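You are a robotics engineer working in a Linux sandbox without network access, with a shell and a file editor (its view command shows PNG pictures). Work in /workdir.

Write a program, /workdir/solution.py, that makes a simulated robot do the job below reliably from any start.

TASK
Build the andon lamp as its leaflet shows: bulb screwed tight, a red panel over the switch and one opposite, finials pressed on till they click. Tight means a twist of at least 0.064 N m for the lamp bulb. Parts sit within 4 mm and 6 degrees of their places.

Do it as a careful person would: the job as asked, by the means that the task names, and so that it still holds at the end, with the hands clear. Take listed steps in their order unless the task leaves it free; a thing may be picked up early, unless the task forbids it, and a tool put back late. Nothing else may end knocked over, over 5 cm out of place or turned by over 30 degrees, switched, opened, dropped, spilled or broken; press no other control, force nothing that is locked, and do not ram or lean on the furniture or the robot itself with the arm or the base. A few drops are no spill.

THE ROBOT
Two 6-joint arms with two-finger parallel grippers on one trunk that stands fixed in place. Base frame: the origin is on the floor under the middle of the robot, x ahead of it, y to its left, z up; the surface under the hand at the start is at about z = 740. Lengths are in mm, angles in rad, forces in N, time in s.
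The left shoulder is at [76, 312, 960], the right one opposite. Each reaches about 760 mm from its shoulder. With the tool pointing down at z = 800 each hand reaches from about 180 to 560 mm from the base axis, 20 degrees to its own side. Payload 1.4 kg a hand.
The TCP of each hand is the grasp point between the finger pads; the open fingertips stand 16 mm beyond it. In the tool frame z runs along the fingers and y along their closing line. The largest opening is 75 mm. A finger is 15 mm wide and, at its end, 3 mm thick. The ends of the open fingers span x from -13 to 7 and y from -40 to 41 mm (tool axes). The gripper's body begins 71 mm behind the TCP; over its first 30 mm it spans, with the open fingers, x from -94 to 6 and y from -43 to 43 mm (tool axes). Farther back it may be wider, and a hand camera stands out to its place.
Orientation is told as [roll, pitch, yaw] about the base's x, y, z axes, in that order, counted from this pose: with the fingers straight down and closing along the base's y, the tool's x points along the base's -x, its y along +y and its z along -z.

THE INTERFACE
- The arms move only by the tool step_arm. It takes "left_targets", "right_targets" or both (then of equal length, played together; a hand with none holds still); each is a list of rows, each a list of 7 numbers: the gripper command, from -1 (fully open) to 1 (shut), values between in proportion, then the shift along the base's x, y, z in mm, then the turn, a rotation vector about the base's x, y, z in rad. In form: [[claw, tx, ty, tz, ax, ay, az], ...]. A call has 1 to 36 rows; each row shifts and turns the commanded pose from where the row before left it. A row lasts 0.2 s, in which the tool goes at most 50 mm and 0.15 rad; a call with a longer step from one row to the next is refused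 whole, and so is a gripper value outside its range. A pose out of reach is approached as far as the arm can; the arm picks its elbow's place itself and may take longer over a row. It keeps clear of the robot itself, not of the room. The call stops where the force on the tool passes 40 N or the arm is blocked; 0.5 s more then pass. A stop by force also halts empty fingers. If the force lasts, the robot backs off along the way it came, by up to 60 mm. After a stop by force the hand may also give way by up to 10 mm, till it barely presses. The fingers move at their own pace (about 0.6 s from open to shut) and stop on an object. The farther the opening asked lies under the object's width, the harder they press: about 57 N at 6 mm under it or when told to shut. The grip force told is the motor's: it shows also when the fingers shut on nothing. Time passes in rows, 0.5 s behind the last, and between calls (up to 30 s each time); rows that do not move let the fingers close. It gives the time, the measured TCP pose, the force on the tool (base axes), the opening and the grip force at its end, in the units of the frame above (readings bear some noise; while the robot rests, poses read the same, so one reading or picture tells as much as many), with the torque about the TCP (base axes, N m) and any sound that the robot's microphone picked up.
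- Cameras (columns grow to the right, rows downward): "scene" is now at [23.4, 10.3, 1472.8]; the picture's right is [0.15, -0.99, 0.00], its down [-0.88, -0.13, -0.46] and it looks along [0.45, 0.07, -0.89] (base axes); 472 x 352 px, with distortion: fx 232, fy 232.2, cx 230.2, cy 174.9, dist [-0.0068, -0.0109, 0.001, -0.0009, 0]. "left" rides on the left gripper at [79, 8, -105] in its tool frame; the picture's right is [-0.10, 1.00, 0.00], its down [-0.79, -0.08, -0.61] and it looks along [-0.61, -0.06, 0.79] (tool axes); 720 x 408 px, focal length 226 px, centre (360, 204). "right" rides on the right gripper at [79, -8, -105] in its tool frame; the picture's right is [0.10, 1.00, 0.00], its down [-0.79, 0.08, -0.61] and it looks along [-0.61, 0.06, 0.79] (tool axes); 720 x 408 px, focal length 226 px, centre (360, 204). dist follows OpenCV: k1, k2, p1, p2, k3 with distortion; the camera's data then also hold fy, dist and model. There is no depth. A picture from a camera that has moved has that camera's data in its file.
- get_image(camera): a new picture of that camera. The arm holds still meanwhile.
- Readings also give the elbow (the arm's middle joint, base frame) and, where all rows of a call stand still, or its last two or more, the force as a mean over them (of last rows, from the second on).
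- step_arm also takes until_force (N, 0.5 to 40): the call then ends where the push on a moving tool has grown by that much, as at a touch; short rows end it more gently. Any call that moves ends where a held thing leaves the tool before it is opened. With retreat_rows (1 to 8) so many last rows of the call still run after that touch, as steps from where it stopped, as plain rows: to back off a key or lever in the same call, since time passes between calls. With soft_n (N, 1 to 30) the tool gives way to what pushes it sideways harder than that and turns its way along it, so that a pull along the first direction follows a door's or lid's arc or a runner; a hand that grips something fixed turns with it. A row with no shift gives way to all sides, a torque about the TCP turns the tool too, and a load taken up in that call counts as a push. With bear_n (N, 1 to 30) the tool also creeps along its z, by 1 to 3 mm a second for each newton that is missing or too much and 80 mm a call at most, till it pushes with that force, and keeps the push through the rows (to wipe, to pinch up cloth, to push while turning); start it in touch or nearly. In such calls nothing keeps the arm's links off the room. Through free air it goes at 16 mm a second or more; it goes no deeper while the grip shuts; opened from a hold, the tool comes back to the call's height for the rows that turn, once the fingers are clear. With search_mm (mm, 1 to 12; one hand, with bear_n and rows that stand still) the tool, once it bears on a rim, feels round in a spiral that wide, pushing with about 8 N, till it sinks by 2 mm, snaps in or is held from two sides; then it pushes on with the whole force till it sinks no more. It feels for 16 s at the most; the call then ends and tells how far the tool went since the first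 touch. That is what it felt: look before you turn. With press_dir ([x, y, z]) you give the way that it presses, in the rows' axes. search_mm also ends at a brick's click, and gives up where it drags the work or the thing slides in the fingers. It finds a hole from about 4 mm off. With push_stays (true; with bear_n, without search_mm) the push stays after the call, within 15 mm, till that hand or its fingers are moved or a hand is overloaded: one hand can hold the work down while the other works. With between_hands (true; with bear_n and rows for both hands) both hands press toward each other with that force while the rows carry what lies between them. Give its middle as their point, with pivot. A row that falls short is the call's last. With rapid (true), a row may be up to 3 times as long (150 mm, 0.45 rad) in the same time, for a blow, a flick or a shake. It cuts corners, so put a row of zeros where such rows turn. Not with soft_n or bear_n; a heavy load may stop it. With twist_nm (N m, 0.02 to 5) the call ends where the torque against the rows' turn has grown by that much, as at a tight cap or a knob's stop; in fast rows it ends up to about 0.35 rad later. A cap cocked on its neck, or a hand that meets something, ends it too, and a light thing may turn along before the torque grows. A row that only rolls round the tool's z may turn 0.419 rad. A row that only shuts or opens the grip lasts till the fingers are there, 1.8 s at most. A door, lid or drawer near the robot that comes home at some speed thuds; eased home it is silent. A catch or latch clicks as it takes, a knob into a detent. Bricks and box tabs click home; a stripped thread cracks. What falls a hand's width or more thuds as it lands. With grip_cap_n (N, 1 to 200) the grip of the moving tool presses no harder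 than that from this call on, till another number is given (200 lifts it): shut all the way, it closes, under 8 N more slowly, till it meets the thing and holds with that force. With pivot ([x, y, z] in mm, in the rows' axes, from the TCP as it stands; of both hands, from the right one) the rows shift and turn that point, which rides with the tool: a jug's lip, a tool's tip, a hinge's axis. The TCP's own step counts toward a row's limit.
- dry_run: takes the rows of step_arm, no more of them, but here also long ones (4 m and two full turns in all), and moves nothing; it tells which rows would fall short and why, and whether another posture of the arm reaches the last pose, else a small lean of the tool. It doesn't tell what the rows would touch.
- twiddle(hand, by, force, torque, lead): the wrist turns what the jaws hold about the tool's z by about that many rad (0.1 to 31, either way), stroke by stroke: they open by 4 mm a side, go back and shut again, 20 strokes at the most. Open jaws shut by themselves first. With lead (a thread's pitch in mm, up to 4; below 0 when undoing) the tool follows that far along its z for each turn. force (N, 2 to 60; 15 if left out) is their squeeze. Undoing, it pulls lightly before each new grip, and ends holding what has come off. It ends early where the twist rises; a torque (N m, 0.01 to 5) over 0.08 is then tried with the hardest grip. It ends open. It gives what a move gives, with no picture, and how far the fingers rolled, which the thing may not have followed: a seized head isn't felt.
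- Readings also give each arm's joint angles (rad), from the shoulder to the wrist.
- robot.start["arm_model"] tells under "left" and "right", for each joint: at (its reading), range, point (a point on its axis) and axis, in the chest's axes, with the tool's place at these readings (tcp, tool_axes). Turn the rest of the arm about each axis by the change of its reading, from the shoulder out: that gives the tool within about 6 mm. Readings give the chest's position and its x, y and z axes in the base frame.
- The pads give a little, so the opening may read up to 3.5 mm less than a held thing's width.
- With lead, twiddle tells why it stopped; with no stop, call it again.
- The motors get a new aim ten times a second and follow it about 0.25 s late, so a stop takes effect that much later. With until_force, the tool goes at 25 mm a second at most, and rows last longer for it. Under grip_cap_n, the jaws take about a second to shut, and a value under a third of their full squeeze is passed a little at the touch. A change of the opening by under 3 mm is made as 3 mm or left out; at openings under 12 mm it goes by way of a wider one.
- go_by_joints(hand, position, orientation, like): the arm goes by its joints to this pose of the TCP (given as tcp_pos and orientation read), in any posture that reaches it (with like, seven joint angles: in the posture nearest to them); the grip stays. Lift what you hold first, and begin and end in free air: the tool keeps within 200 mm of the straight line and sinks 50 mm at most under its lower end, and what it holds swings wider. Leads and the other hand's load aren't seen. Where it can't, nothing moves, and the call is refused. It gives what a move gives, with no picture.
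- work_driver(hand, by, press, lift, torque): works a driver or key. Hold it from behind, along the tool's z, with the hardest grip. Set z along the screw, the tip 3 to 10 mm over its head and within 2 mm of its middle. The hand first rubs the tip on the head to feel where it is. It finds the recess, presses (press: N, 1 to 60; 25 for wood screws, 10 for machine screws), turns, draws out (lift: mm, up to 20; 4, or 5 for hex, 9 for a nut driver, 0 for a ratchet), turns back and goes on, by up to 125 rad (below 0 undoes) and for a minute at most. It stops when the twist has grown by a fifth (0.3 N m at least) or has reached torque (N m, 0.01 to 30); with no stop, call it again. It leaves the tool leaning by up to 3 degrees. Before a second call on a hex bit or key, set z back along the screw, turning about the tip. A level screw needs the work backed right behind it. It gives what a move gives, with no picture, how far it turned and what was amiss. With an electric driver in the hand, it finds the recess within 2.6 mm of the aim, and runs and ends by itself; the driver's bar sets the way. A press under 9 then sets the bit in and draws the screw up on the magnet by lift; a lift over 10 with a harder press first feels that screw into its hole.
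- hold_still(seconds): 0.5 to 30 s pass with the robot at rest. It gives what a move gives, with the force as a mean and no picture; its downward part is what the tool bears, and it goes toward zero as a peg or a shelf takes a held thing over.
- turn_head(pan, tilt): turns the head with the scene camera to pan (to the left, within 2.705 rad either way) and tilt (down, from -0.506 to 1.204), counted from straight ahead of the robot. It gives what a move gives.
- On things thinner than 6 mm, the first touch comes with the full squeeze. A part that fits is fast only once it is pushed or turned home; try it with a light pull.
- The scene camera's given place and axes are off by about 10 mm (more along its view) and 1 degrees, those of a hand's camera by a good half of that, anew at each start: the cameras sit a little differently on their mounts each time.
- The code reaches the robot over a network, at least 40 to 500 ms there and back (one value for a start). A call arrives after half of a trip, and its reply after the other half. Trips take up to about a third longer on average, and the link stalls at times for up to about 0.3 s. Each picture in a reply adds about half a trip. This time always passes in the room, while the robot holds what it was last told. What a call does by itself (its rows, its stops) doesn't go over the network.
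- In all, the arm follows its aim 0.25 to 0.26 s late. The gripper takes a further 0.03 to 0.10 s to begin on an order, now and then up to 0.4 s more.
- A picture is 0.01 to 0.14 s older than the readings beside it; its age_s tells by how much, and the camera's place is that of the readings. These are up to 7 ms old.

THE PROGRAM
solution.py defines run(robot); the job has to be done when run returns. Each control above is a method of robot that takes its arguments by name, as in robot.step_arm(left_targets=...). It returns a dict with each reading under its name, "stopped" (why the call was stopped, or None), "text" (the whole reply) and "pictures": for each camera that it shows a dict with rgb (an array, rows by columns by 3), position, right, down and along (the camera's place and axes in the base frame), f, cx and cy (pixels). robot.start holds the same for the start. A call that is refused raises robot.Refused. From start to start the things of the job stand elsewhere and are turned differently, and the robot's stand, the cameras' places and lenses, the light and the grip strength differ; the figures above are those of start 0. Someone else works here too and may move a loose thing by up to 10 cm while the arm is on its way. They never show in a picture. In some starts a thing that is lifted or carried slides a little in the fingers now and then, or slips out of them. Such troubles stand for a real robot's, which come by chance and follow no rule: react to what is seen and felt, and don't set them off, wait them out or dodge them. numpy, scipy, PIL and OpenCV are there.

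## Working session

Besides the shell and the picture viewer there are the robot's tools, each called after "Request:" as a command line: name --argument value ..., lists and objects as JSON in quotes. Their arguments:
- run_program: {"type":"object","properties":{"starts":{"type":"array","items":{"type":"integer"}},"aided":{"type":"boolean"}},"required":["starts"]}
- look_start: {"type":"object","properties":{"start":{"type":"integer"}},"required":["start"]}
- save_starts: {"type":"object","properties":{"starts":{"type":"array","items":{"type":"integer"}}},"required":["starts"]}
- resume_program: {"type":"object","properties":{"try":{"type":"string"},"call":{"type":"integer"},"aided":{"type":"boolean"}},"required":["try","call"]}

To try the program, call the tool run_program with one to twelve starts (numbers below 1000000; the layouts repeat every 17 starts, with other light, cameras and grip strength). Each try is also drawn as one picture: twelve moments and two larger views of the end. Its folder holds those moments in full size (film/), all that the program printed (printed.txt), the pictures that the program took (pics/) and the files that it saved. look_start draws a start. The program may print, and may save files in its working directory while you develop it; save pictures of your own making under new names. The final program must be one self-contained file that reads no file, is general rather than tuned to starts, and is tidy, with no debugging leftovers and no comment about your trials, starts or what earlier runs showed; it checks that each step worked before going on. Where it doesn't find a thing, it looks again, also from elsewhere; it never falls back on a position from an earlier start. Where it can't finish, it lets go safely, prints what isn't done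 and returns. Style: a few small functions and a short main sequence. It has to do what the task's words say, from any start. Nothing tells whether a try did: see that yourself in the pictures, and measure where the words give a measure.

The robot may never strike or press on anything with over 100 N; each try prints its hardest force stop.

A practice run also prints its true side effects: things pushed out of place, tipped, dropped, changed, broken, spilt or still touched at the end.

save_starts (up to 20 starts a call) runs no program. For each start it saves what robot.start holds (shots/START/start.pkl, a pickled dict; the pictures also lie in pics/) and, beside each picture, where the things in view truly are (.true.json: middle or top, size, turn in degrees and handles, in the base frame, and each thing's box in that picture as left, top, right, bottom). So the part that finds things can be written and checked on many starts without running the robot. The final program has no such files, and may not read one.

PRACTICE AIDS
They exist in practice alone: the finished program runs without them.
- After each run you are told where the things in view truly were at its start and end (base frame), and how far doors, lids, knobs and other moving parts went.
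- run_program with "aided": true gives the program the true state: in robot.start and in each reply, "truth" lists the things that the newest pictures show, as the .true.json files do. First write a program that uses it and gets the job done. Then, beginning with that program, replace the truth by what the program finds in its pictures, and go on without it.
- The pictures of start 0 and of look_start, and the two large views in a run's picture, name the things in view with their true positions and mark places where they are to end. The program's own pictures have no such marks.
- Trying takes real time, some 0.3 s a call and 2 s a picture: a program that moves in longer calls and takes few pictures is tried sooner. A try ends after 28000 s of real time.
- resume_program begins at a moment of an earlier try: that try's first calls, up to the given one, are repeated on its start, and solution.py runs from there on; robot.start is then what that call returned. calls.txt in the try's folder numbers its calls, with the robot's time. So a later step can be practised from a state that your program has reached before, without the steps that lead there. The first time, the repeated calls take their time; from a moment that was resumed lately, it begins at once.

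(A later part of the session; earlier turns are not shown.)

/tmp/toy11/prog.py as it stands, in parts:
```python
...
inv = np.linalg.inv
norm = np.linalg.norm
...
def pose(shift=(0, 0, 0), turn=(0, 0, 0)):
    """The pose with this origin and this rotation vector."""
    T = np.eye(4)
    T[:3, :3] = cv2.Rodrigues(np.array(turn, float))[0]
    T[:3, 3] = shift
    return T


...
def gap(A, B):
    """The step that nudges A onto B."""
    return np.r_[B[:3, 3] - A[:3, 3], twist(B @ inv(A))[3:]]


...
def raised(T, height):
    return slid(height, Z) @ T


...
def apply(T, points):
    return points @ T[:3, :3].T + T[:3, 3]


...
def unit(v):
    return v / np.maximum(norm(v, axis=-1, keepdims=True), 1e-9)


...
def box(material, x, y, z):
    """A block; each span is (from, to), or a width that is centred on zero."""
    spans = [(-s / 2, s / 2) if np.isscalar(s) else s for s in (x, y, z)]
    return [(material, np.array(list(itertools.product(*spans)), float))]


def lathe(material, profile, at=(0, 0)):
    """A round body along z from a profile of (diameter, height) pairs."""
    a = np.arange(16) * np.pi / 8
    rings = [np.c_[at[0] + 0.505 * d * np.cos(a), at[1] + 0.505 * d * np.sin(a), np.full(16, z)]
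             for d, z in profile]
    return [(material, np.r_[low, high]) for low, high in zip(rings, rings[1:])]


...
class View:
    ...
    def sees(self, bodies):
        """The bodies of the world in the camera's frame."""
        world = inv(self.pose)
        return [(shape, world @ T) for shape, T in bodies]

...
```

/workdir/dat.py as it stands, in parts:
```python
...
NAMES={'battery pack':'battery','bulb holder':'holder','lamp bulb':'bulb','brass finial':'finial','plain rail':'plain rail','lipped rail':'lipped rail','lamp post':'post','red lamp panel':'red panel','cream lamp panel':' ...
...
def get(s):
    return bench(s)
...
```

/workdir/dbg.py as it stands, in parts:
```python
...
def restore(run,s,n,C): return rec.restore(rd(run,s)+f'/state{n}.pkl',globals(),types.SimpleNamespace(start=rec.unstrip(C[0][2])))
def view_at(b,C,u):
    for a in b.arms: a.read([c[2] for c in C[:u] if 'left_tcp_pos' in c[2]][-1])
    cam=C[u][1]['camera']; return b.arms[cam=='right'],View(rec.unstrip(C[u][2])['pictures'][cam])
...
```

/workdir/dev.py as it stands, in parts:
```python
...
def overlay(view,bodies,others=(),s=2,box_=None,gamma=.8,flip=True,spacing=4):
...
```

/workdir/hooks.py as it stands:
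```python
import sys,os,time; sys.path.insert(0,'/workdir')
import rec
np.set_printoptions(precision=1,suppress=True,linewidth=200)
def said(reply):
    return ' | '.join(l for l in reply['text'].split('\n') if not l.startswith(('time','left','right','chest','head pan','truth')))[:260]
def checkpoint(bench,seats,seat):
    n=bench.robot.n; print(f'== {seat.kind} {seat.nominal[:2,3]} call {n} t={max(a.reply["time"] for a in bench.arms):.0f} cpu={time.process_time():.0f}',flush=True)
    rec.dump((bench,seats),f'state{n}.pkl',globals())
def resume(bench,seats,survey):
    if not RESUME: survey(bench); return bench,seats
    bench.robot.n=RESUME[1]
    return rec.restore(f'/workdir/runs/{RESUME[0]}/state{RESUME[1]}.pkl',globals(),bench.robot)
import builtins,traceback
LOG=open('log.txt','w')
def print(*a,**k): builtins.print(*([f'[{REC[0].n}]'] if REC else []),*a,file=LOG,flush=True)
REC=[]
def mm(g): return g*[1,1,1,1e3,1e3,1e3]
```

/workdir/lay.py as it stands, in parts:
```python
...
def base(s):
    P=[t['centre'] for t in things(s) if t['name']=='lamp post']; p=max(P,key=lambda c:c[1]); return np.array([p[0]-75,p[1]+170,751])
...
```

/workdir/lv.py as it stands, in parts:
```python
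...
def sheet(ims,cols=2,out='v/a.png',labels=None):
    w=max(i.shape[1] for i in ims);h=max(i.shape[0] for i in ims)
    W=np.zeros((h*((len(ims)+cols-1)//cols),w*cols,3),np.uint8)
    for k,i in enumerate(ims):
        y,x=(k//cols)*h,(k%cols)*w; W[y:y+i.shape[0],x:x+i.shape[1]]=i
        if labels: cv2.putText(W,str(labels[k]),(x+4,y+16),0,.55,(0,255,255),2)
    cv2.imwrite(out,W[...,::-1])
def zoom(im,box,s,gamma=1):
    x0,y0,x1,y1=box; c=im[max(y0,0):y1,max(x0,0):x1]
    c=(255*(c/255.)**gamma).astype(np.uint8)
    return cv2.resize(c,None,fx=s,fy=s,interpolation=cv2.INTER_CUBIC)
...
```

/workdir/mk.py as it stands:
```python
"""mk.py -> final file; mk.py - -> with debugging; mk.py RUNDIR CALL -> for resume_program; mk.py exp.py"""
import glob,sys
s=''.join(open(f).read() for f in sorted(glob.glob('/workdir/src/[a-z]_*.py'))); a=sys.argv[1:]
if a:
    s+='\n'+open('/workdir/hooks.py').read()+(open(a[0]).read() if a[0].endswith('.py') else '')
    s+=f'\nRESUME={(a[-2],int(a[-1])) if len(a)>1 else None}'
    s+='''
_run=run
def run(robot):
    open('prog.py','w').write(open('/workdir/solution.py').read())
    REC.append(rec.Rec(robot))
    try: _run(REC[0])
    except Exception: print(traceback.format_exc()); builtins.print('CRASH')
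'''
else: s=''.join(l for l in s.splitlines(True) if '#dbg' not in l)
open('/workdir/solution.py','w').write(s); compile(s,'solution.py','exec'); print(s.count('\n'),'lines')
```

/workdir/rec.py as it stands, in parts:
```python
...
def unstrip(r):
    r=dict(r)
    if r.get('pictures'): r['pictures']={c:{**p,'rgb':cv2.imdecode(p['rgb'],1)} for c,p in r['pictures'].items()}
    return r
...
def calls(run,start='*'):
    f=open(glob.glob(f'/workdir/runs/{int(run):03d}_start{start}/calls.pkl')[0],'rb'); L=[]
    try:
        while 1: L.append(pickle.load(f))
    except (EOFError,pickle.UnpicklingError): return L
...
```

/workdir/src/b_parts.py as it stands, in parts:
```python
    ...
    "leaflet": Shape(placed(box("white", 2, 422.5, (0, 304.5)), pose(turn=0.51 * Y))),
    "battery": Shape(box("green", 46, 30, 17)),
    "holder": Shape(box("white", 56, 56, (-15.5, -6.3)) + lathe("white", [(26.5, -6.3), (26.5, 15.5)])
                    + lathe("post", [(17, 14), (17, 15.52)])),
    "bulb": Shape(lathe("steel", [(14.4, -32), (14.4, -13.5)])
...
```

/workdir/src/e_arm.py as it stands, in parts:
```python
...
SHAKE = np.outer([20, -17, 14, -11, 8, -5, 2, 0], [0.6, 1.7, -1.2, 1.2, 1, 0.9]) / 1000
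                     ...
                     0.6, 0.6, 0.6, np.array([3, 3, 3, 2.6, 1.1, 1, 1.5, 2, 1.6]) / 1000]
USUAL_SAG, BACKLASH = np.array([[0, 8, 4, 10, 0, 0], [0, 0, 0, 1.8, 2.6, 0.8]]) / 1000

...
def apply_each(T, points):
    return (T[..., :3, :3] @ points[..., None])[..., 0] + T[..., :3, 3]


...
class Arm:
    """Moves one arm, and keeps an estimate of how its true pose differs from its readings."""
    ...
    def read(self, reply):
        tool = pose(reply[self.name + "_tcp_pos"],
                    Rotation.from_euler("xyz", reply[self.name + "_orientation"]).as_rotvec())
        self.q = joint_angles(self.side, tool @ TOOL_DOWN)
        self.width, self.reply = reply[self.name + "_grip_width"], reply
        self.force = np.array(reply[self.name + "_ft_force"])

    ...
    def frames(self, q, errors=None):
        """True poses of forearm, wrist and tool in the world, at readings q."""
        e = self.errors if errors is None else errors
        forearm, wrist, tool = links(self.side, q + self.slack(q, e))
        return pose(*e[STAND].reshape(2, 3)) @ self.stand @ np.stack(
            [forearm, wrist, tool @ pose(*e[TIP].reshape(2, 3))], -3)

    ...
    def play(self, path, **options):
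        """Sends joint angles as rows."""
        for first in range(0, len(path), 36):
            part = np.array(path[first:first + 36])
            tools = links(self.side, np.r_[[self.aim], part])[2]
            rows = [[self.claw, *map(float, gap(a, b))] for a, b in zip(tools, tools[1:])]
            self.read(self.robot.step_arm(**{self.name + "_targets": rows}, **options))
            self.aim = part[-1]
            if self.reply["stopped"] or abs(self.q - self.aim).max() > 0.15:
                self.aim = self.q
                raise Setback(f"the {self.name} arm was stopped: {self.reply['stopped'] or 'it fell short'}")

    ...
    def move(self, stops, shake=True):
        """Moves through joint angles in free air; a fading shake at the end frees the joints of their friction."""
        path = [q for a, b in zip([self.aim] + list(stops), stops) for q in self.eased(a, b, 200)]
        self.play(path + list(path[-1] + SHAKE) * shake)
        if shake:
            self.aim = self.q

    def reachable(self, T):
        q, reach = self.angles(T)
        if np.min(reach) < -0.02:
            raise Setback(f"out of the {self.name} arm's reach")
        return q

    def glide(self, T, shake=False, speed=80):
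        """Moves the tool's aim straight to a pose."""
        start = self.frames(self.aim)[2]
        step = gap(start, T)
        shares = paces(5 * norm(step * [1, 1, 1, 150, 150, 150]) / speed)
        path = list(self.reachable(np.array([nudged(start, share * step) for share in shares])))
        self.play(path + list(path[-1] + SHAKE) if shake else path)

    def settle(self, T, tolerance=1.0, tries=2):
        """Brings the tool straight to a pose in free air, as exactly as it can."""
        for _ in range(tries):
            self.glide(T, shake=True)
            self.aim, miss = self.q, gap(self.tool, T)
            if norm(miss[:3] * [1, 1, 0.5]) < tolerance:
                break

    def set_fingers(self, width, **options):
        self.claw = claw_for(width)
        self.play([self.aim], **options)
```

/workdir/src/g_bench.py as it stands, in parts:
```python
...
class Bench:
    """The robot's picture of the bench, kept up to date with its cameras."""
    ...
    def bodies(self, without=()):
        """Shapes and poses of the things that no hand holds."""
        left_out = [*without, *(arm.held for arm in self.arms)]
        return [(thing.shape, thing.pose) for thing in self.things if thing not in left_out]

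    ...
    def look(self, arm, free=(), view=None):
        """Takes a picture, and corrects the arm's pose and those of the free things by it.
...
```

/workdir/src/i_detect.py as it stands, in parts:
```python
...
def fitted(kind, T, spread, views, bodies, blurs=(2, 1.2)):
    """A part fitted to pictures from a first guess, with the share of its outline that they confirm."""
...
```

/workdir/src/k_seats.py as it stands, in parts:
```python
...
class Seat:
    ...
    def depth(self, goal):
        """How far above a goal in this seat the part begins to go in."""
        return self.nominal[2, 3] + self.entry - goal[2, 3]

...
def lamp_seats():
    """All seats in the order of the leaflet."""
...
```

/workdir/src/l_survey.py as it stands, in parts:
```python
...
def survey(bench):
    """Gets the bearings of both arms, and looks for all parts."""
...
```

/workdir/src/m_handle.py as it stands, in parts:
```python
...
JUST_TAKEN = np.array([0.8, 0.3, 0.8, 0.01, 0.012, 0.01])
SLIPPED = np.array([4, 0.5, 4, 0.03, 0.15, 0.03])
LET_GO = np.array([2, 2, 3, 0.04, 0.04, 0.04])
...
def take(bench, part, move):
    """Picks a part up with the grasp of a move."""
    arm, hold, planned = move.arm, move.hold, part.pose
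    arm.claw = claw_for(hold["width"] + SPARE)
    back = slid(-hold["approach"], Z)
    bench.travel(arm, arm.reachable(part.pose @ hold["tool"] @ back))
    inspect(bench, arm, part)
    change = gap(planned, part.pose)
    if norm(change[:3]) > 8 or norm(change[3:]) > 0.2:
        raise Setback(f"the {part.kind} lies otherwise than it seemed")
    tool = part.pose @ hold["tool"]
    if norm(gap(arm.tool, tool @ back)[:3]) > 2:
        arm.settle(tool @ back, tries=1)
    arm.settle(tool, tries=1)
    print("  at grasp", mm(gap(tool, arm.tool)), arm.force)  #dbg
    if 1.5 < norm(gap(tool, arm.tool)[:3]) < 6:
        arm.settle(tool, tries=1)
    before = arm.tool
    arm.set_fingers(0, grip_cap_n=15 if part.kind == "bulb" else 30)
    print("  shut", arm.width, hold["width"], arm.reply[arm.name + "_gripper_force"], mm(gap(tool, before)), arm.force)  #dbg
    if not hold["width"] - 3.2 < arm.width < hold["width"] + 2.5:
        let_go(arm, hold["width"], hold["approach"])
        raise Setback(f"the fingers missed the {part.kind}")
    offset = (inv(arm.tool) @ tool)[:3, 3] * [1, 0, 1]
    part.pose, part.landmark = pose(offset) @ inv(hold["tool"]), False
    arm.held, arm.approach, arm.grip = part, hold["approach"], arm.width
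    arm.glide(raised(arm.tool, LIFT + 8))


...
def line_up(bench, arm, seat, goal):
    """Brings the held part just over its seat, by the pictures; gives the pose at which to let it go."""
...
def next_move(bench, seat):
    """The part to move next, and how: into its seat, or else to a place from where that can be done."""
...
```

```bash
cd /workdir && cat > t20.py <<'E'
from dbg import *
ims=[]
for s,n0,u,kind,k in ((15,23,32,'battery',0),(11,23,33,'battery',0),(15,45,52,'holder',0)):
    C=rec.calls(13,s); b,seats=restore(13,s,n0,C); a,v=view_at(b,C,u)
    part=[t for t in b.things if t.kind==kind][0]; t=[t for t in C[u][2]['truth'] if NAMES.get(t['name'])==kind][0]
    T=pose(np.array(t['centre'])-lay.base(s),np.radians(t['yaw'])*Z); a.held=part; part.pose=inv(a.tool)@T
    b.look(a,view=v); b.look(a,view=v); print(v.quality)
    for sp,bl in ((np.array([.5,.5,.5,.01,.01,.01]),(1.2,)),(np.array([4,4,4,.04,.04,.03]),(6,4,2.5,1.5))):
        f=fitted(kind,T,sp,[v],b.bodies(),bl); print(s,f.share,gap(T,f.pose),np.sqrt(np.diag(f.cover)))
        ims.append(overlay(v,v.sees([(f.shape,f.pose)]),v.sees(b.bodies())+v.others,4,(290,160,420,295),spacing=3))
sheet([cv2.resize(i,(400,415)) for i in ims[::2]+ims[1::2]],3)
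E
python t20.py
```

```text
0.6835806161163999
15 0.6028895685707402 [-0.03 -0.03 -0.15  0.    0.    0.  ] [0.19 0.31 0.33 0.01 0.01 0.01]
15 0.6000229015279553 [ 0.02 -0.34 -0.47 -0.    0.    0.01] [0.38 0.65 0.67 0.01 0.02 0.02]
0.7101874926941226
11 0.5266015288983759 [ 0.36  0.83 -0.77 -0.01  0.    0.  ] [0.22 0.33 0.33 0.01 0.01 0.01]
11 0.62265568756217 [ 0.44  0.32 -1.28 -0.02  0.02  0.01] [0.35 0.72 0.68 0.01 0.02 0.02]
0.5656069814588929
15 0.5540044860714904 [ 0.32  0.14 -0.47 -0.   -0.   -0.  ] [0.15 0.16 0.31 0.01 0.01 0.01]
15 0.6890262249082489 [ 0.93  0.67 -1.94  0.02 -0.03 -0.  ] [0.16 0.16 0.37 0.01 0.01 0.  ]
```

View /workdir/v/a.png

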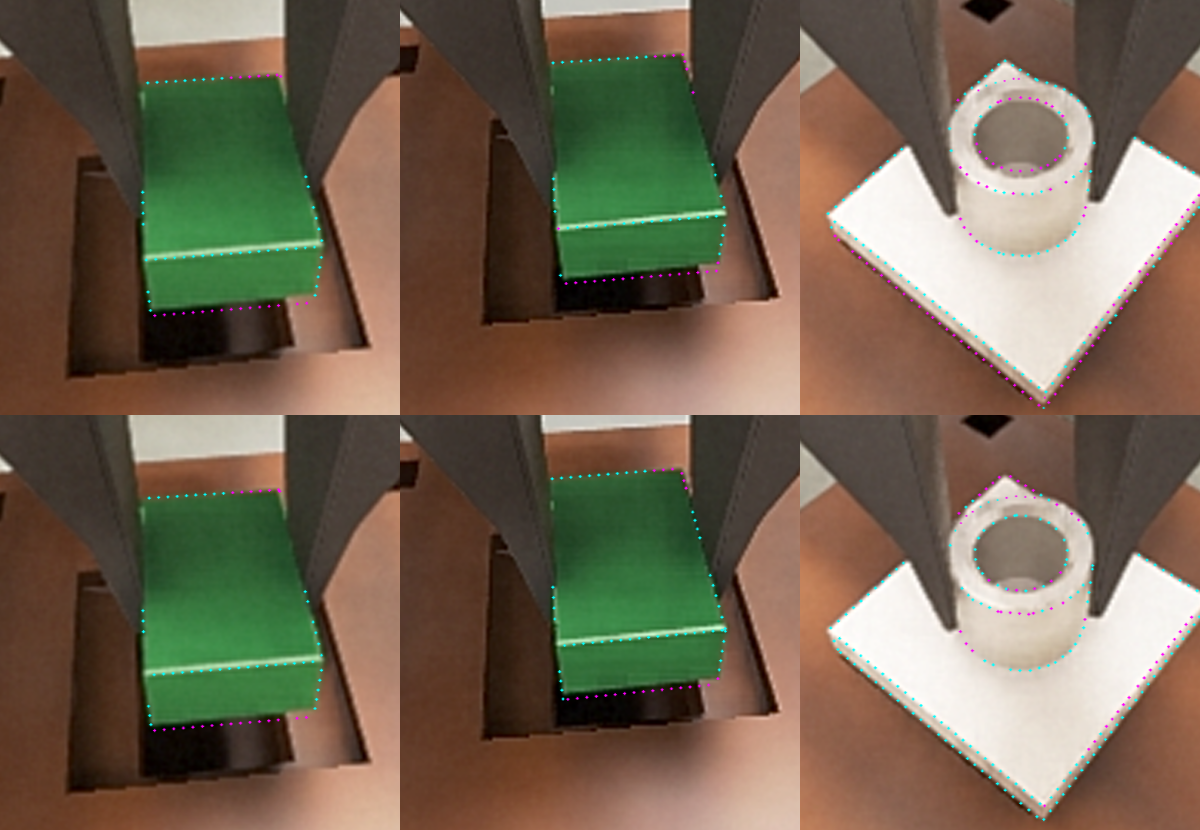

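```bash
cd /workdir && python - <<'E'
def sub(f,a,b):
    s=open(f).read(); assert a in s,(f,a); open(f,'w').write(s.replace(a,b))
sub('src/e_arm.py','''USUAL_SAG, BACK''','''STIFFNESS = np.array([80, 80, 80, 10, 10, 10]) * 1000.0
USUAL_SAG, BACK''')
sub('src/e_arm.py','''abs(self.q - self.aim).max() > 0.15:''','''abs(self.q - self.aim)[:3].max() > 0.3:''')
sub('src/e_arm.py','''    def set_fingers(''','''    def leaning(self, point):
        """How far each joint gives, per newton along the world's axes at a point of the tool."""
        moved = apply_each(self.frames(self.q + 1e-4 * np.eye(7, 6, -1))[:, 2], point)
        return (moved[1:] - moved[0]).T / 1e-4 / STIFFNESS

    def set_fingers(''')
sub('src/m_handle.py','''grip_cap_n=15 if part.kind == "bulb" else 30''','''grip_cap_n=15 if part.kind == "bulb" else 200''')
sub('src/m_handle.py','''hold["width"] - 3.2 <''','''hold["width"] - 3.8 <''')
sub('src/m_handle.py','''SLIPPED = np.array([4, 0.5, 4, 0.03, 0.15, 0.03])''','''SLIPPED = np.array([1.2, 0.5, 4, 0.03, 0.15, 0.03])''')
sub('src/b_parts.py','''box("green", 46, 30, 17)''','''box("green", 45.2, 29.6, 16.2)''')
sub('src/b_parts.py','''box("white", 56, 56, (-15.5, -6.3)) + lathe("white", [(26.5, -6.3), (26.5, 15.5)])
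                    + lathe("post", [(17, 14), (17, 15.52)])''','''box("white", 55.6, 55.6, (-15.0, -7.2)) + lathe("white", [(26, -7.2), (26, 14.8)])
                    + lathe("post", [(16.6, 14), (16.6, 14.82)])''')
E
cat >> hooks.py <<'E'
START=int(os.getcwd().split('start')[-1]) if 'start' in os.getcwd() else 0
NAMES={'battery pack':'battery','bulb holder':'holder','lamp bulb':'bulb','brass finial':'finial','plain rail':'plain rail','lipped rail':'lipped rail','lamp post':'post','red lamp panel':'red panel','cream lamp panel':'cream panel'}
def true(kind,p):
    """true place less p, yaw, tilt"""
    r=REC[0]
    if not r.truth: return ''
    if not hasattr(true,'base'):
        import lay; d=os.getcwd(); os.chdir('/workdir'); true.base=lay.base(START%17); os.chdir(d)
    c=[(np.array(t['centre'])-true.base-p,t['yaw'],t['tilt']) for t in r.truth if NAMES.get(t['name'])==kind]
    return min(c,key=lambda c:norm(c[0])) if c else ''
E
cat lay.py | head -12
cat > x1.py <<'E'
def attempt(arm,goal,depth,foot,err,u,theta,d,down,side,dither,spiral):
    part=arm.held; E=pose([*err,0])@raised(goal,depth); c=apply(E,foot); point=apply(part.pose,foot)
    def tool(shift,tilt): return pose(c+shift,tilt*np.cross(Z,u))@pose(-c)@E@inv(part.pose)
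    arm.settle(tool(-d*u+5*Z,theta),1.5,2); s0=gap(tool(-d*u+5*Z,theta),arm.tool); L=arm.leaning(point)
    keys=[(0,-d*u+5*Z,theta,0*Z),(3,-d*u-1*Z,theta,0*Z),(6,-d*u-1*Z,theta,-down*Z),(16,d*u-1*Z,theta,-down*Z+side*u),(22,-1*Z,0,-down*Z+0.5*side*u),(26,-3*Z,0,-down*Z)]
    t=[k[0] for k in keys]; V=np.array([np.r_[k[1],k[2],k[3]] for k in keys]); rows=[]
    for k in range(1,27):
        v=np.array([np.interp(k,t,col) for col in V.T])
        if spiral and 4<k<25: a=k*1.1; w=np.array([np.cos(a),np.sin(a),0]); v[:3]+=w*spiral*(k-4)/20; v[4:]+=0.3*down*w
        rows.append(arm.reachable(tool(v[:3],v[3]))+v[4:]@L+dither*SHAKE[0]*(-1)**k*min(1,(26-k)/4))
    arm.play(rows)
    g=gap(E,arm.tool@part.pose); f=apply(arm.tool,point)-c
    print('  T',theta,d,down,side,dither,spiral,'err',err,'u',np.sign(u[:2]),'s0',s0[:3],'foot',f,'rot',g[3:]*1e3,'F',arm.force,'OK' if f[2]<-3 else '--')
    here=arm.tool; q=arm.q; arm.play([(arm.aim+q)/2,q,q]); arm.glide(raised(here,10-f[2]),shake=True); arm.aim=arm.q
def run(robot):
    bench,seats=Bench(robot),lamp_seats()
    globals()['look_round']=lambda *a:None
    survey(bench)
    seat=seats[3+[0,1,2,3][(START//17)%4]]; part,move=next_move(bench,seat); arm=move.arm
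    print(arm.name,np.degrees(np.arccos(-(move.goal@move.hold['tool'])[2,2])),move.hold['tool'][:3,3])
    take(bench,part,move); rng=np.random.default_rng(START)
    S=[(0,0,3,0,.7,0),(0,0,3,0,.7,3),(.05,2.5,3,1.5,.7,0),(.1,2.5,3,1.5,.7,0),(.1,2.5,3,1.5,0,0),(.1,2.5,2,1,.5,0)]
    for k in range(24):
        try:
            if k%2==0: goal=line_up(bench,arm,seat,move.goal); print('  true',true('post',(arm.tool@part.pose)[:3,3]))
            attempt(arm,goal,seat.depth(goal),-88*Z,rng.uniform(-1.5,1.5,2),unit(np.r_[rng.choice([-1,1],2),0]),*S[k%6])
        except Setback as why:
            print('setback',why); arm.glide(raised(arm.tool,15))
E
python mk.py x1.py
```

```text
import json,numpy as np,glob
def things(s):
    T=[]
    for c in('scene','left','right'):
        for t in json.load(open(f'shots/{s}/pics/000_{c}.true.json'))['things']:
            if not any(u['name']==t['name'] and u['centre']==t['centre'] for u in T): T.append(t)
    return T
def base(s):
    P=[t['centre'] for t in things(s) if t['name']=='lamp post']; p=max(P,key=lambda c:c[1]); return np.array([p[0]-75,p[1]+170,751])
if __name__=='__main__':
  for s in range(17):
    b=base(s); o=f'{s} base {b[0]:.0f},{b[1]:.0f}: '
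1861 lines
```

Request:
run_program --starts '[15,32,49,66]' --aided true

```text
start 15: the program ran to its end; ended at 444 s after 143 calls; force stops 0; side effects: an post1 is still touched; picture: runs/014_start15/film.png
truly, at the start (base frame, mm): battery pack middle [337.0, -113.0, 759.0], turned -64.0 degrees; bulb holder middle [242.0, -82.0, 766.0], turned -60.0 degrees; lamp post middle [515.0, -70.0, 839.0], turned -90.0 degrees; red lamp panel middle [283.0, 270.0, 813.0], turned -90.0 degrees; plain rail middle [390.0, 375.0, 756.0], turned 0.0 degrees; lamp post middle [515.0, -130.0, 839.0], turned -90.0 degrees; cream lamp panel middle [353.0, 270.0, 813.0], turned -90.0 degrees; plain rail middle [390.0, 420.0, 756.0], turned 0.0 degrees; lamp post middle [515.0, -190.0, 839.0], turned -90.0 degrees; red lamp panel middle [423.0, 270.0, 813.0], turned -90.0 degrees; lipped rail middle [509.0, 482.0, 762.0], turned 89.0 degrees; lamp post middle [515.0, -250.0, 839.0], turned -90.0 degrees; cream lamp panel middle [493.0, 270.0, 813.0], turned -90.0 degrees; lipped rail middle [388.0, 608.0, 751.0], turned -66.0 degrees; lamp bulb middle [255.0, -203.0, 767.0], turned -61.0 degrees; brass finial middle [265.0, 106.0, 760.0], turned 139.0 degrees
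truly, at the end (base frame, mm): battery pack middle [337.0, -113.0, 759.0], turned -64.0 degrees; bulb holder middle [242.0, -82.0, 766.0], turned -60.0 degrees; lamp post middle [500.0, 153.0, 883.0], turned -90.0 degrees; red lamp panel middle [283.0, 270.0, 813.0], turned -90.0 degrees; plain rail middle [390.0, 375.0, 756.0], turned 0.0 degrees; lamp post middle [515.0, -130.0, 839.0], turned -90.0 degrees; cream lamp panel middle [353.0, 270.0, 813.0], turned -90.0 degrees; plain rail middle [390.0, 420.0, 756.0], turned 0.0 degrees; lamp post middle [515.0, -190.0, 839.0], turned -90.0 degrees; red lamp panel middle [423.0, 270.0, 813.0], turned -90.0 degrees; lipped rail middle [509.0, 482.0, 762.0], turned 89.0 degrees; lamp post middle [515.0, -250.0, 839.0], turned -90.0 degrees; cream lamp panel middle [493.0, 270.0, 813.0], turned -90.0 degrees; lamp bulb middle [259.0, -204.0, 767.0], turned -9.0 degrees; brass finial middle [265.0, 106.0, 760.0], turned 139.0 degrees; brass finial middle [469.0, -85.0, 760.0], turned 89.0 degrees

start 32: the program ran to its end; ended at 486 s after 151 calls; force stops 0; side effects: an post3 is still touched; picture: runs/014_start32/film.png
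truly, at the start (base frame, mm): battery pack middle [337.0, -113.0, 759.0], turned -64.0 degrees; bulb holder middle [242.0, -82.0, 766.0], turned -60.0 degrees; lamp post middle [515.0, -70.0, 839.0], turned -90.0 degrees; red lamp panel middle [283.0, 270.0, 813.0], turned -90.0 degrees; plain rail middle [390.0, 375.0, 756.0], turned 0.0 degrees; lamp post middle [515.0, -130.0, 839.0], turned -90.0 degrees; cream lamp panel middle [353.0, 270.0, 813.0], turned -90.0 degrees; plain rail middle [390.0, 420.0, 756.0], turned 0.0 degrees; lamp post middle [515.0, -190.0, 839.0], turned -90.0 degrees; red lamp panel middle [423.0, 270.0, 813.0], turned -90.0 degrees; lipped rail middle [509.0, 482.0, 762.0], turned 89.0 degrees; lamp post middle [515.0, -250.0, 839.0], turned -90.0 degrees; cream lamp panel middle [493.0, 270.0, 813.0], turned -90.0 degrees; lipped rail middle [388.0, 608.0, 751.0], turned -66.0 degrees; lamp bulb middle [256.0, -203.0, 767.0], turned -60.0 degrees; brass finial middle [265.0, 106.0, 760.0], turned 139.0 degrees
truly, at the end (base frame, mm): battery pack middle [337.0, -113.0, 759.0], turned -64.0 degrees; bulb holder middle [242.0, -82.0, 766.0], turned -60.0 degrees; lamp post middle [515.0, -70.0, 839.0], turned -90.0 degrees; red lamp panel middle [283.0, 270.0, 813.0], turned -90.0 degrees; plain rail middle [390.0, 375.0, 756.0], turned 0.0 degrees; lamp post middle [515.0, -130.0, 839.0], turned -90.0 degrees; cream lamp panel middle [353.0, 270.0, 813.0], turned -90.0 degrees; plain rail middle [390.0, 420.0, 756.0], turned 0.0 degrees; lamp post middle [492.0, 41.0, 886.0], turned 180.0 degrees; red lamp panel middle [423.0, 270.0, 813.0], turned -90.0 degrees; lipped rail middle [509.0, 482.0, 762.0], turned 89.0 degrees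; lamp post middle [515.0, -250.0, 839.0], turned -90.0 degrees; cream lamp panel middle [493.0, 270.0, 813.0], turned -90.0 degrees; lipped rail middle [388.0, 609.0, 751.0], turned -66.0 degrees; lamp bulb middle [259.0, -204.0, 767.0], turned -9.0 degrees; brass finial middle [265.0, 106.0, 760.0], turned 139.0 degrees

start 49: the program ran to its end; ended at 399 s after 138 calls; force stops 0; side effects: an post3 is still touched; picture: runs/014_start49/film.png
truly, at the start (base frame, mm): battery pack middle [337.0, -113.0, 759.0], turned -64.0 degrees; bulb holder middle [242.0, -82.0, 766.0], turned -60.0 degrees; lamp post middle [515.0, -70.0, 839.0], turned -90.0 degrees; red lamp panel middle [283.0, 270.0, 813.0], turned -90.0 degrees; plain rail middle [390.0, 375.0, 756.0], turned 0.0 degrees; lamp post middle [515.0, -130.0, 839.0], turned -90.0 degrees; cream lamp panel middle [353.0, 270.0, 813.0], turned -90.0 degrees; plain rail middle [390.0, 420.0, 756.0], turned 0.0 degrees; lamp post middle [515.0, -190.0, 839.0], turned -90.0 degrees; red lamp panel middle [423.0, 270.0, 813.0], turned -90.0 degrees; lipped rail middle [509.0, 482.0, 762.0], turned 89.0 degrees; lamp post middle [515.0, -250.0, 839.0], turned -90.0 degrees; cream lamp panel middle [493.0, 270.0, 813.0], turned -90.0 degrees; lipped rail middle [388.0, 608.0, 751.0], turned -66.0 degrees; lamp bulb middle [255.0, -203.0, 767.0], turned -61.0 degrees; brass finial middle [265.0, 106.0, 760.0], turned 139.0 degrees
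truly, at the end (base frame, mm): battery pack middle [337.0, -113.0, 759.0], turned -64.0 degrees; bulb holder middle [242.0, -82.0, 766.0], turned -60.0 degrees; lamp post middle [515.0, -70.0, 839.0], turned -90.0 degrees; red lamp panel middle [283.0, 270.0, 813.0], turned -90.0 degrees; plain rail middle [390.0, 375.0, 756.0], turned 0.0 degrees; lamp post middle [515.0, -130.0, 839.0], turned -90.0 degrees; cream lamp panel middle [353.0, 270.0, 813.0], turned -90.0 degrees; plain rail middle [390.0, 420.0, 756.0], turned 0.0 degrees; lamp post middle [386.0, 157.0, 931.0], turned -90.0 degrees; red lamp panel middle [423.0, 270.0, 813.0], turned -90.0 degrees; lipped rail middle [509.0, 482.0, 762.0], turned 89.0 degrees; lamp post middle [515.0, -250.0, 839.0], turned -90.0 degrees; cream lamp panel middle [493.0, 270.0, 813.0], turned -90.0 degrees; lipped rail middle [388.0, 608.0, 751.0], turned -66.0 degrees; lamp bulb middle [258.0, -204.0, 767.0], turned -9.0 degrees; brass finial middle [265.0, 106.0, 760.0], turned 139.0 degrees

start 66: the program ran to its end; ended at 421 s after 150 calls; force stops 0; side effects: an post2 is still touched; picture: runs/014_start66/film.png
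truly, at the start (base frame, mm): battery pack middle [337.0, -113.0, 759.0], turned -64.0 degrees; bulb holder middle [242.0, -82.0, 766.0], turned -60.0 degrees; lamp post middle [515.0, -70.0, 839.0], turned -90.0 degrees; red lamp panel middle [283.0, 270.0, 813.0], turned -90.0 degrees; plain rail middle [390.0, 375.0, 756.0], turned 0.0 degrees; lamp post middle [515.0, -130.0, 839.0], turned -90.0 degrees; cream lamp panel middle [353.0, 270.0, 813.0], turned -90.0 degrees; plain rail middle [390.0, 420.0, 756.0], turned 0.0 degrees; lamp post middle [515.0, -190.0, 839.0], turned -90.0 degrees; red lamp panel middle [423.0, 270.0, 813.0], turned -90.0 degrees; lipped rail middle [509.0, 482.0, 762.0], turned 89.0 degrees; lamp post middle [515.0, -250.0, 839.0], turned -90.0 degrees; cream lamp panel middle [493.0, 270.0, 813.0], turned -90.0 degrees; lipped rail middle [388.0, 608.0, 751.0], turned -66.0 degrees; lamp bulb middle [255.0, -203.0, 767.0], turned -61.0 degrees; brass finial middle [265.0, 106.0, 760.0], turned 139.0 degrees
truly, at the end (base frame, mm): battery pack middle [337.0, -113.0, 759.0], turned -64.0 degrees; bulb holder middle [242.0, -82.0, 766.0], turned -60.0 degrees; lamp post middle [515.0, -70.0, 839.0], turned -90.0 degrees; red lamp panel middle [283.0, 270.0, 813.0], turned -90.0 degrees; plain rail middle [390.0, 375.0, 756.0], turned 0.0 degrees; lamp post middle [386.0, 46.0, 885.0], turned -90.0 degrees; cream lamp panel middle [353.0, 270.0, 813.0], turned -90.0 degrees; plain rail middle [390.0, 420.0, 756.0], turned 0.0 degrees; lamp post middle [515.0, -190.0, 839.0], turned -90.0 degrees; red lamp panel middle [423.0, 270.0, 813.0], turned -90.0 degrees; lipped rail middle [509.0, 482.0, 762.0], turned 89.0 degrees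; lamp post middle [515.0, -250.0, 839.0], turned -90.0 degrees; cream lamp panel middle [493.0, 270.0, 813.0], turned -90.0 degrees; lipped rail middle [388.0, 608.0, 751.0], turned -66.0 degrees; lamp bulb middle [259.0, -204.0, 767.0], turned -9.0 degrees; brass finial middle [265.0, 106.0, 760.0], turned 139.0 degrees
```

```bash
cd /workdir; for s in 15 32 49 66; do echo == $s; grep -E "^\[[0-9]+\] (left|right)|setback|Error" runs/014_start$s/log.txt | sort -k2 | uniq -c -f1| head -4; grep " T " runs/014_start$s/log.txt | cut -d' ' -f5- | sort -s -k1,6 | sed 's/  */ /g; s/err.*foot/foot/' ; done; grep -E "grasp|true|over" runs/014_start15/log.txt | head -14
```

```text
== 15
      1 [10] left 37.50000000000002 [-2.4  0.  23.2]
0 0 3 0 0.7 0 foot [-1.4 -1.3 -8.6] rot [-4.5 5.6 -0.5] F [ 3.5 -0.5 -0.6] OK
0 0 3 0 0.7 0 foot [0.3 1.2 0.2] rot [-0.5 -0.5 0.1] F [ 0.9 -1.8 4.1] --
0 0 3 0 0.7 0 foot [ 0.3 -0.6 0.5] rot [-4.5 0.5 5.7] F [ 1.1 -0.1 4.3] --
0 0 3 0 0.7 0 foot [ 0.1 -0.6 0.1] rot [-2.8 -2.1 -5.7] F [-1.1 0.1 3.5] --
0 0 3 0 0.7 3 foot [ 0.3 -0.7 -7. ] rot [1.1 3.5 1.7] F [ 2.1 -0.3 0.9] OK
0 0 3 0 0.7 3 foot [1.6 0.5 0.1] rot [ 1.3 -3.6 3.3] F [ 1.2 -0.1 5.4] --
0 0 3 0 0.7 3 foot [2.2 0.3 0.1] rot [-0.1 -3. -2.7] F [-0.5 1.3 5.2] --
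0 0 3 0 0.7 3 foot [ 4. -1.6 0.3] rot [ -1. -10.1 -3.6] F [ 1.2 -0.3 5.5] --
0.05 2.5 3 1.5 0.7 0 foot [ -1.1 0.6 -11.3] rot [3.4 7.6 5.8] F [ 2.1 -0.4 -0.8] OK
0.05 2.5 3 1.5 0.7 0 foot [-2.8 0.1 -7.5] rot [ 3.3 10.4 3.9] F [ 2.5 -1. 1.8] OK
0.05 2.5 3 1.5 0.7 0 foot [3. 5.5 0.3] rot [ 9.9 -8.9 11.4] F [ 0.2 -0.2 4.1] --
0.05 2.5 3 1.5 0.7 0 foot [ 4.8 -7.1 0.3] rot [-15.9 -13.8 -8.6] F [ 1.8 -1.8 3.4] --
0.1 2.5 2 1 0.5 0 foot [-3.3 1.4 -3.7] rot [ 6.6 6. -0.9] F [ 1.3 -0.1 0.2] OK
0.1 2.5 2 1 0.5 0 foot [-2. 1.8 -8.1] rot [11.5 7.7 3.5] F [ 1.4 -0.2 -0.8] OK
0.1 2.5 2 1 0.5 0 foot [ 5.6 -6. 0.7] rot [ -8.8 -17.5 -4.2] F [ 1. -0.9 2. ] --
0.1 2.5 2 1 0.5 0 foot [ 6.4 -5.6 0.6] rot [-10.2 -15.6 -2.3] F [ 1.9 -1.5 3.3] --
0.1 2.5 3 1.5 0 0 foot [ -2.3 -0.2 -11.5] rot [ 6.4 15. -2.8] F [ 2.3 -0.8 -0.9] OK
0.1 2.5 3 1.5 0 0 foot [ -1.9 1.2 -12. ] rot [ 8.2 16.8 4.2] F [ 2.4 -1.4 -0.2] OK
0.1 2.5 3 1.5 0 0 foot [-2.2 -0.9 -0.1] rot [-4.9 10.4 -3. ] F [ 4.2 -1.8 4.5] --
0.1 2.5 3 1.5 0 0 foot [-2.1 -0.7 -1.2] rot [-1.3 2.3 -3.7] F [-3.2 1.5 0.4] --
0.1 2.5 3 1.5 0.7 0 foot [-3.6 -1.3 -6.9] rot [-5.6 11.8 -2.7] F [0.4 0.1 0.1] OK
0.1 2.5 3 1.5 0.7 0 foot [-4.1 1.9 -6.4] rot [-0.7 12.2 4.9] F [ 0.4 0.3 -0.1] OK
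0.1 2.5 3 1.5 0.7 0 foot [-2.6 1.9 -8.6] rot [ 2.7 12.7 4.2] F [ 2. -2.1 -0.7] OK
0.1 2.5 3 1.5 0.7 0 foot [-1.8 1. -9.5] rot [ 8.8 10.9 1.3] F [ 2.5 -1.2 0. ] OK
== 32
      1 [10] right 29.999999999999993 [ 0.  -2.  23.5]
      2 [145] setback out of the right arm's reach
0 0 3 0 0.7 0 foot [ -2.2 -0.2 -12.4] rot [-5.2 17.3 -1.8] F [1. 1.4 0.6] OK
0 0 3 0 0.7 0 foot [ -1.4 0.4 -13.9] rot [-2.1 12. -5. ] F [-0.9 0. -0.5] OK
0 0 3 0 0.7 0 foot [-0.3 -0.1 1.6] rot [ 1.3 -6.3 -0.7] F [-2.8 -2.6 2.9] --
0 0 3 0 0.7 0 foot [ 0.8 -0.8 2. ] rot [ 0.5 -6.5 -1.5] F [2.2 3.3 5.2] --
0 0 3 0 0.7 3 foot [2.6 2.3 1.6] rot [ 6.5 -6.5 1.2] F [3.1 2.6 5.2] --
0 0 3 0 0.7 3 foot [5.2 0.3 1.4] rot [ 7.6 -14.2 -5.7] F [-1.3 0. 5.1] --
0 0 3 0 0.7 3 foot [ -4.1 -0.9 -15.2] rot [-6. 20.3 -1.3] F [ 0. 1.3 -0.7] OK
0 0 3 0 0.7 3 foot [2.7 3.3 1.7] rot [ 13.6 -10.1 -0.4] F [2.1 2.3 4.4] --
0.05 2.5 3 1.5 0.7 0 foot [ -2.6 -0.8 -14.8] rot [-8. 14.7 -2.9] F [3.2 3.6 1.2] OK
0.05 2.5 3 1.5 0.7 0 foot [-3.4 -2.4 -5.2] rot [-6. 9.5 -3.6] F [-1.3 -1.7 0.2] OK
0.05 2.5 3 1.5 0.7 0 foot [1.2 2.3 1.2] rot [ 1.8 -7.3 2.4] F [0.3 0.4 5.1] --
0.05 2.5 3 1.5 0.7 0 foot [-2.8 -1.3 -9.6] rot [-6.1 13.3 -1.8] F [-1.9 -2.6 -0.2] OK
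0.1 2.5 2 1 0.5 0 foot [-2.9 0.4 -4.7] rot [ 5. 10.1 3.5] F [2.6 1.9 0. ] OK
0.1 2.5 2 1 0.5 0 foot [1.3 0. 1.6] rot [ -2. -13. 2.4] F [-1. -0.2 3.4] --
0.1 2.5 2 1 0.5 0 foot [-2.3 -0.9 -6.4] rot [-8.6 10. 1.1] F [3.8 4.7 0.8] OK
0.1 2.5 2 1 0.5 0 foot [-7.3 -6.2 2.6] rot [-18. 17.4 6.1] F [4.4 4.9 5.1] --
0.1 2.5 3 1.5 0 0 foot [-3.9 -0.9 -6.5] rot [-2.6 12.5 4. ] F [-4.5 -3.6 -1.5] OK
0.1 2.5 3 1.5 0 0 foot [-3.5 -0.4 0.7] rot [2.2 7.5 1.9] F [-2.4 -1.8 1.7] --
0.1 2.5 3 1.5 0 0 foot [ -3.8 -1.2 -13.8] rot [-6.9 16.9 4.1] F [-4.9 -5.6 -2.6] OK
0.1 2.5 3 1.5 0.7 0 foot [-1.5 -0.8 -7.8] rot [ 2.3 11.5 0.5] F [5.7 5.1 1.3] OK
0.1 2.5 3 1.5 0.7 0 foot [-9.3 -8.1 2. ] rot [-18.9 21.5 3.1] F [-2.4 -0.8 3.5] --
0.1 2.5 3 1.5 0.7 0 foot [ 3.8 -2.9 1.5] rot [ -6.2 -15.4 -4.8] F [-0.3 -0.7 3.5] --
== 49
      1 [10] right 29.999999999999993 [ 0.  -2.  23.5]
      5 [105] setback out of the right arm's reach
0 0 3 0 0.7 0 foot [ -0.5 -1.1 -12.3] rot [-13.7 4.3 -1.1] F [ 0.7 1.2 -0.3] OK
0 0 3 0 0.7 0 foot [-0.7 -3.4 -1.2] rot [-3.4 -0. 3.2] F [-3.5 -5.4 0.1] --
0 0 3 0 0.7 0 foot [-1.7 -3.7 -1. ] rot [-10.9 3.5 0.9] F [1.2 2. 4.4] --
0 0 3 0 0.7 0 foot [-0.1 -1. -1.5] rot [ 1.7 -2. -5. ] F [-0.6 -0.8 4.4] --
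0 0 3 0 0.7 3 foot [ -0.7 -2.4 -14.8] rot [-13.7 3. -0.1] F [ 1.7 1. -0.6] OK
0 0 3 0 0.7 3 foot [ 4.3 -0.2 -0.6] rot [ 1.1 -7.8 -0.7] F [2.1 1. 1.2] --
0 0 3 0 0.7 3 foot [ 2.2 -2. -1.5] rot [ 0.6 -6.4 1.1] F [-3.6 -4.3 0.2] --
0 0 3 0 0.7 3 foot [ 2.4 0.4 -1. ] rot [-1.3 -5.1 -1.4] F [3.2 4. 4. ] --
0.05 2.5 3 1.5 0.7 0 foot [-2.2 -1.6 -2.1] rot [-6. -1.9 -0.6] F [ 0. -1.8 1.1] --
0.05 2.5 3 1.5 0.7 0 foot [ -2.8 -3.9 -16.8] rot [-21.2 15.2 5.1] F [3.4 4.9 1.9] OK
0.05 2.5 3 1.5 0.7 0 foot [ -9. -11. -8.9] rot [-37.1 24.7 -1.1] F [-1.3 -0.1 0.6] OK
0.05 2.5 3 1.5 0.7 0 foot [ 4.8 -8.3 -1.5] rot [-21.7 -11.3 -12.1] F [-5. -6.6 -1.8] --
0.1 2.5 2 1 0.5 0 foot [-5.8 -9. -1.1] rot [-16.6 15. -1.6] F [-2.3 -3.5 0. ] --
0.1 2.5 2 1 0.5 0 foot [-3. 1.3 -1.1] rot [0.4 4.6 0.7] F [-1.9 -0.3 2.2] --
0.1 2.5 3 1.5 0 0 foot [ 1. -2.1 -18.1] rot [-19.4 5.3 3.5] F [2.4 4.6 1.2] OK
0.1 2.5 3 1.5 0 0 foot [ -8.7 -11.4 -11.6] rot [-34.8 17.8 -3.1] F [-1.9 -2. -0.6] OK
0.1 2.5 3 1.5 0.7 0 foot [ 0.2 -1.4 -8.8] rot [-5.6 3.1 -2.6] F [2. 2.4 1.9] OK
0.1 2.5 3 1.5 0.7 0 foot [ -9.9 -12.3 -11.6] rot [-43.2 32.3 -4.5] F [-4.2 -4.1 -2.4] OK
0.1 2.5 3 1.5 0.7 0 foot [ 1.5 -4.6 -1.4] rot [-12.2 -4.5 -4.6] F [ 0.5 -0.1 1.8] --
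== 66
      1 [10] right 15.000000000000043 [-1.   0.  43.9]
0 0 3 0 0.7 0 foot [-1.8 -1.4 -6.8] rot [-8.7 7.6 -1.1] F [1.9 2.4 1.2] OK
0 0 3 0 0.7 0 foot [0.9 2.6 0.6] rot [4.8 0.8 1.2] F [3.1 5.1 6.8] --
0 0 3 0 0.7 0 foot [1.2 1.3 2.3] rot [ 6.2 -5.1 3.4] F [3.8 3.8 7.4] --
0 0 3 0 0.7 0 foot [2.3 1.3 1.4] rot [ 5.1 -8.2 -1.7] F [2. 2.2 5.6] --
0 0 3 0 0.7 3 foot [ 7.5 3.5 -0.2] rot [ 9.6 -16.4 -3.4] F [1.3 2. 4.8] --
0 0 3 0 0.7 3 foot [5.3 5.4 0.1] rot [ 14.6 -19.3 -1.3] F [-3. -4. 1.8] --
0 0 3 0 0.7 3 foot [6.5 8. 1.7] rot [ 19.8 -22.9 -2.6] F [-1.4 -1.9 3.4] --
0 0 3 0 0.7 3 foot [6.3 5.8 1.2] rot [ 15.6 -20.4 3.9] F [2.4 2. 6. ] --
0.05 2.5 3 1.5 0.7 0 foot [ 0.5 -0.3 -8.9] rot [-4.3 4. -4.2] F [2.2 1.8 0. ] OK
0.05 2.5 3 1.5 0.7 0 foot [12.4 13. 0.7] rot [ 37.4 -34.2 -7.3] F [2.6 3. 3.6] --
0.05 2.5 3 1.5 0.7 0 foot [ -2.5 -1.2 -11.4] rot [-7.5 16.5 -1.5] F [2.2 2.9 0.9] OK
0.05 2.5 3 1.5 0.7 0 foot [ -0. 0.4 -10.7] rot [-3. 7.2 -5.3] F [ 0.2 2. -0.9] OK
0.1 2.5 2 1 0.5 0 foot [-1.9 1.9 -8.3] rot [ 4.8 8.7 -7.2] F [-0.9 -1.7 0.1] OK
0.1 2.5 2 1 0.5 0 foot [-2.4 -0.9 -4.6] rot [-5.2 3.5 -1.8] F [ 1.4 -0.4 1.4] OK
0.1 2.5 2 1 0.5 0 foot [-2.7 0.3 -3.7] rot [1.4 6.8 5.3] F [-2.7 -1.7 -1.9] OK
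0.1 2.5 2 1 0.5 0 foot [-2.5 -1.1 -6.4] rot [-2.5 11.9 0.8] F [ 1. 1.5 -0.4] OK
0.1 2.5 3 1.5 0 0 foot [-1.3 0.1 -5.3] rot [ 3. 9.5 -0.7] F [-2.7 -4. -1.5] OK
0.1 2.5 3 1.5 0 0 foot [-2. -1.1 -6. ] rot [-4.3 3.6 -0.6] F [-0.2 1.3 2. ] OK
0.1 2.5 3 1.5 0 0 foot [-1.4 1.5 -0.2] rot [ 4.7 0.5 -2.3] F [-1.4 -1. 1.8] --
0.1 2.5 3 1.5 0 0 foot [-2.2 -1.5 -0.6] rot [-2.8 7.2 3.2] F [-1.2 -1.1 0. ] --
0.1 2.5 3 1.5 0.7 0 foot [ -2.2 -1.2 -12.1] rot [-14.7 9.3 -6. ] F [1.8 2.7 0.3] OK
0.1 2.5 3 1.5 0.7 0 foot [-11.5 -11.8 0.4] rot [-31. 25.8 6.7] F [0.9 1.4 4.9] --
0.1 2.5 3 1.5 0.7 0 foot [-9.1 -9.4 1.7] rot [-23.2 24.8 6.6] F [0.2 0. 3.9] --
0.1 2.5 3 1.5 0.7 0 foot [-10.4 -12.2 1.4] rot [-26.4 26.2 0.4] F [-1.1 -2.1 3.2] --
[15]   at grasp [ 0.1  0.8 -1.5 -1.4 -1.6  1. ] [-4.1  4.  -1.3]
[20]   grasp 0.68 0.7 662 [ 0.5 -0.2 -0.1  6.4  2.6 -6.3] [ 0.7 -0.2 -0.1  7.8 16.9 -3.6]
[20]   over 0.69 [ 0.8  2.8  0.8 14.6 -4.4  2.5] [0. 0.] []
[22]   grasp 0.71 0.72 672 [ 0.2  0.  -0.1  0.3 -2.7  1.1] [  0.7  -0.1  -0.5   6.9 -10.8  10. ]
[22]   over 0.69 [-1.  -1.   0.4 -1.9  3.2 -3.2] [0. 0.] []
[22]   true (array([-0. ,  0. ,  0.1]), -90.0, 0)
[32]   grasp 0.7 0.7 674 [ 0.   0.1 -0.  -1.6 -2.   2.6] [ 0.3  0.1 -0.2 -0.  -6.   4.8]
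[32]   over 0.66 [ 0.2  0.3 -0.4 -3.4  2.   1.3] [0. 0.] []
[32]   true (array([-0.8,  0.3,  0.3]), -90.0, 0)
[42]   grasp 0.74 0.73 655 [ 0.4  0.  -0.2 -1.5  5.4  2.2] [ 0.4 -0.  -0.3  3.  -8.5  7.1]
[42]   over 0.67 [ 0.9 -0.2  0.9 -5.9 -7.9 -3.5] [0. 0.] []
[42]   true (array([-0.1,  0.8, -0.4]), -90.0, 0)
[53]   grasp 0.74 0.7 665 [ 0.   0.  -0.1 -0.9  0.6  0.4] [  0.2   0.1  -0.3  -1.2 -17.8  -2.2]
[53]   over 0.67 [ 1.8  0.   0.1 -5.1 -3.4 -0.4] [0. 0.] []
```

```bash
cd /workdir
python -c "
from dbg import *
ims=[]
for s in (15,32,66):
  C=rec.calls(14,s); ns=[i for i,c in enumerate(C) if c[0]=='get_image']
  for n in (ns[5],ns[7]):
    im=np.ascontiguousarray(list(rec.unstrip(C[n][2])['pictures'].values())[0]['rgb'][::-1,::-1]); ims.append(zoom(im,(300,90,420,290),2.4,.75))
sheet(ims,6)
"
```

```text
(no output)
```

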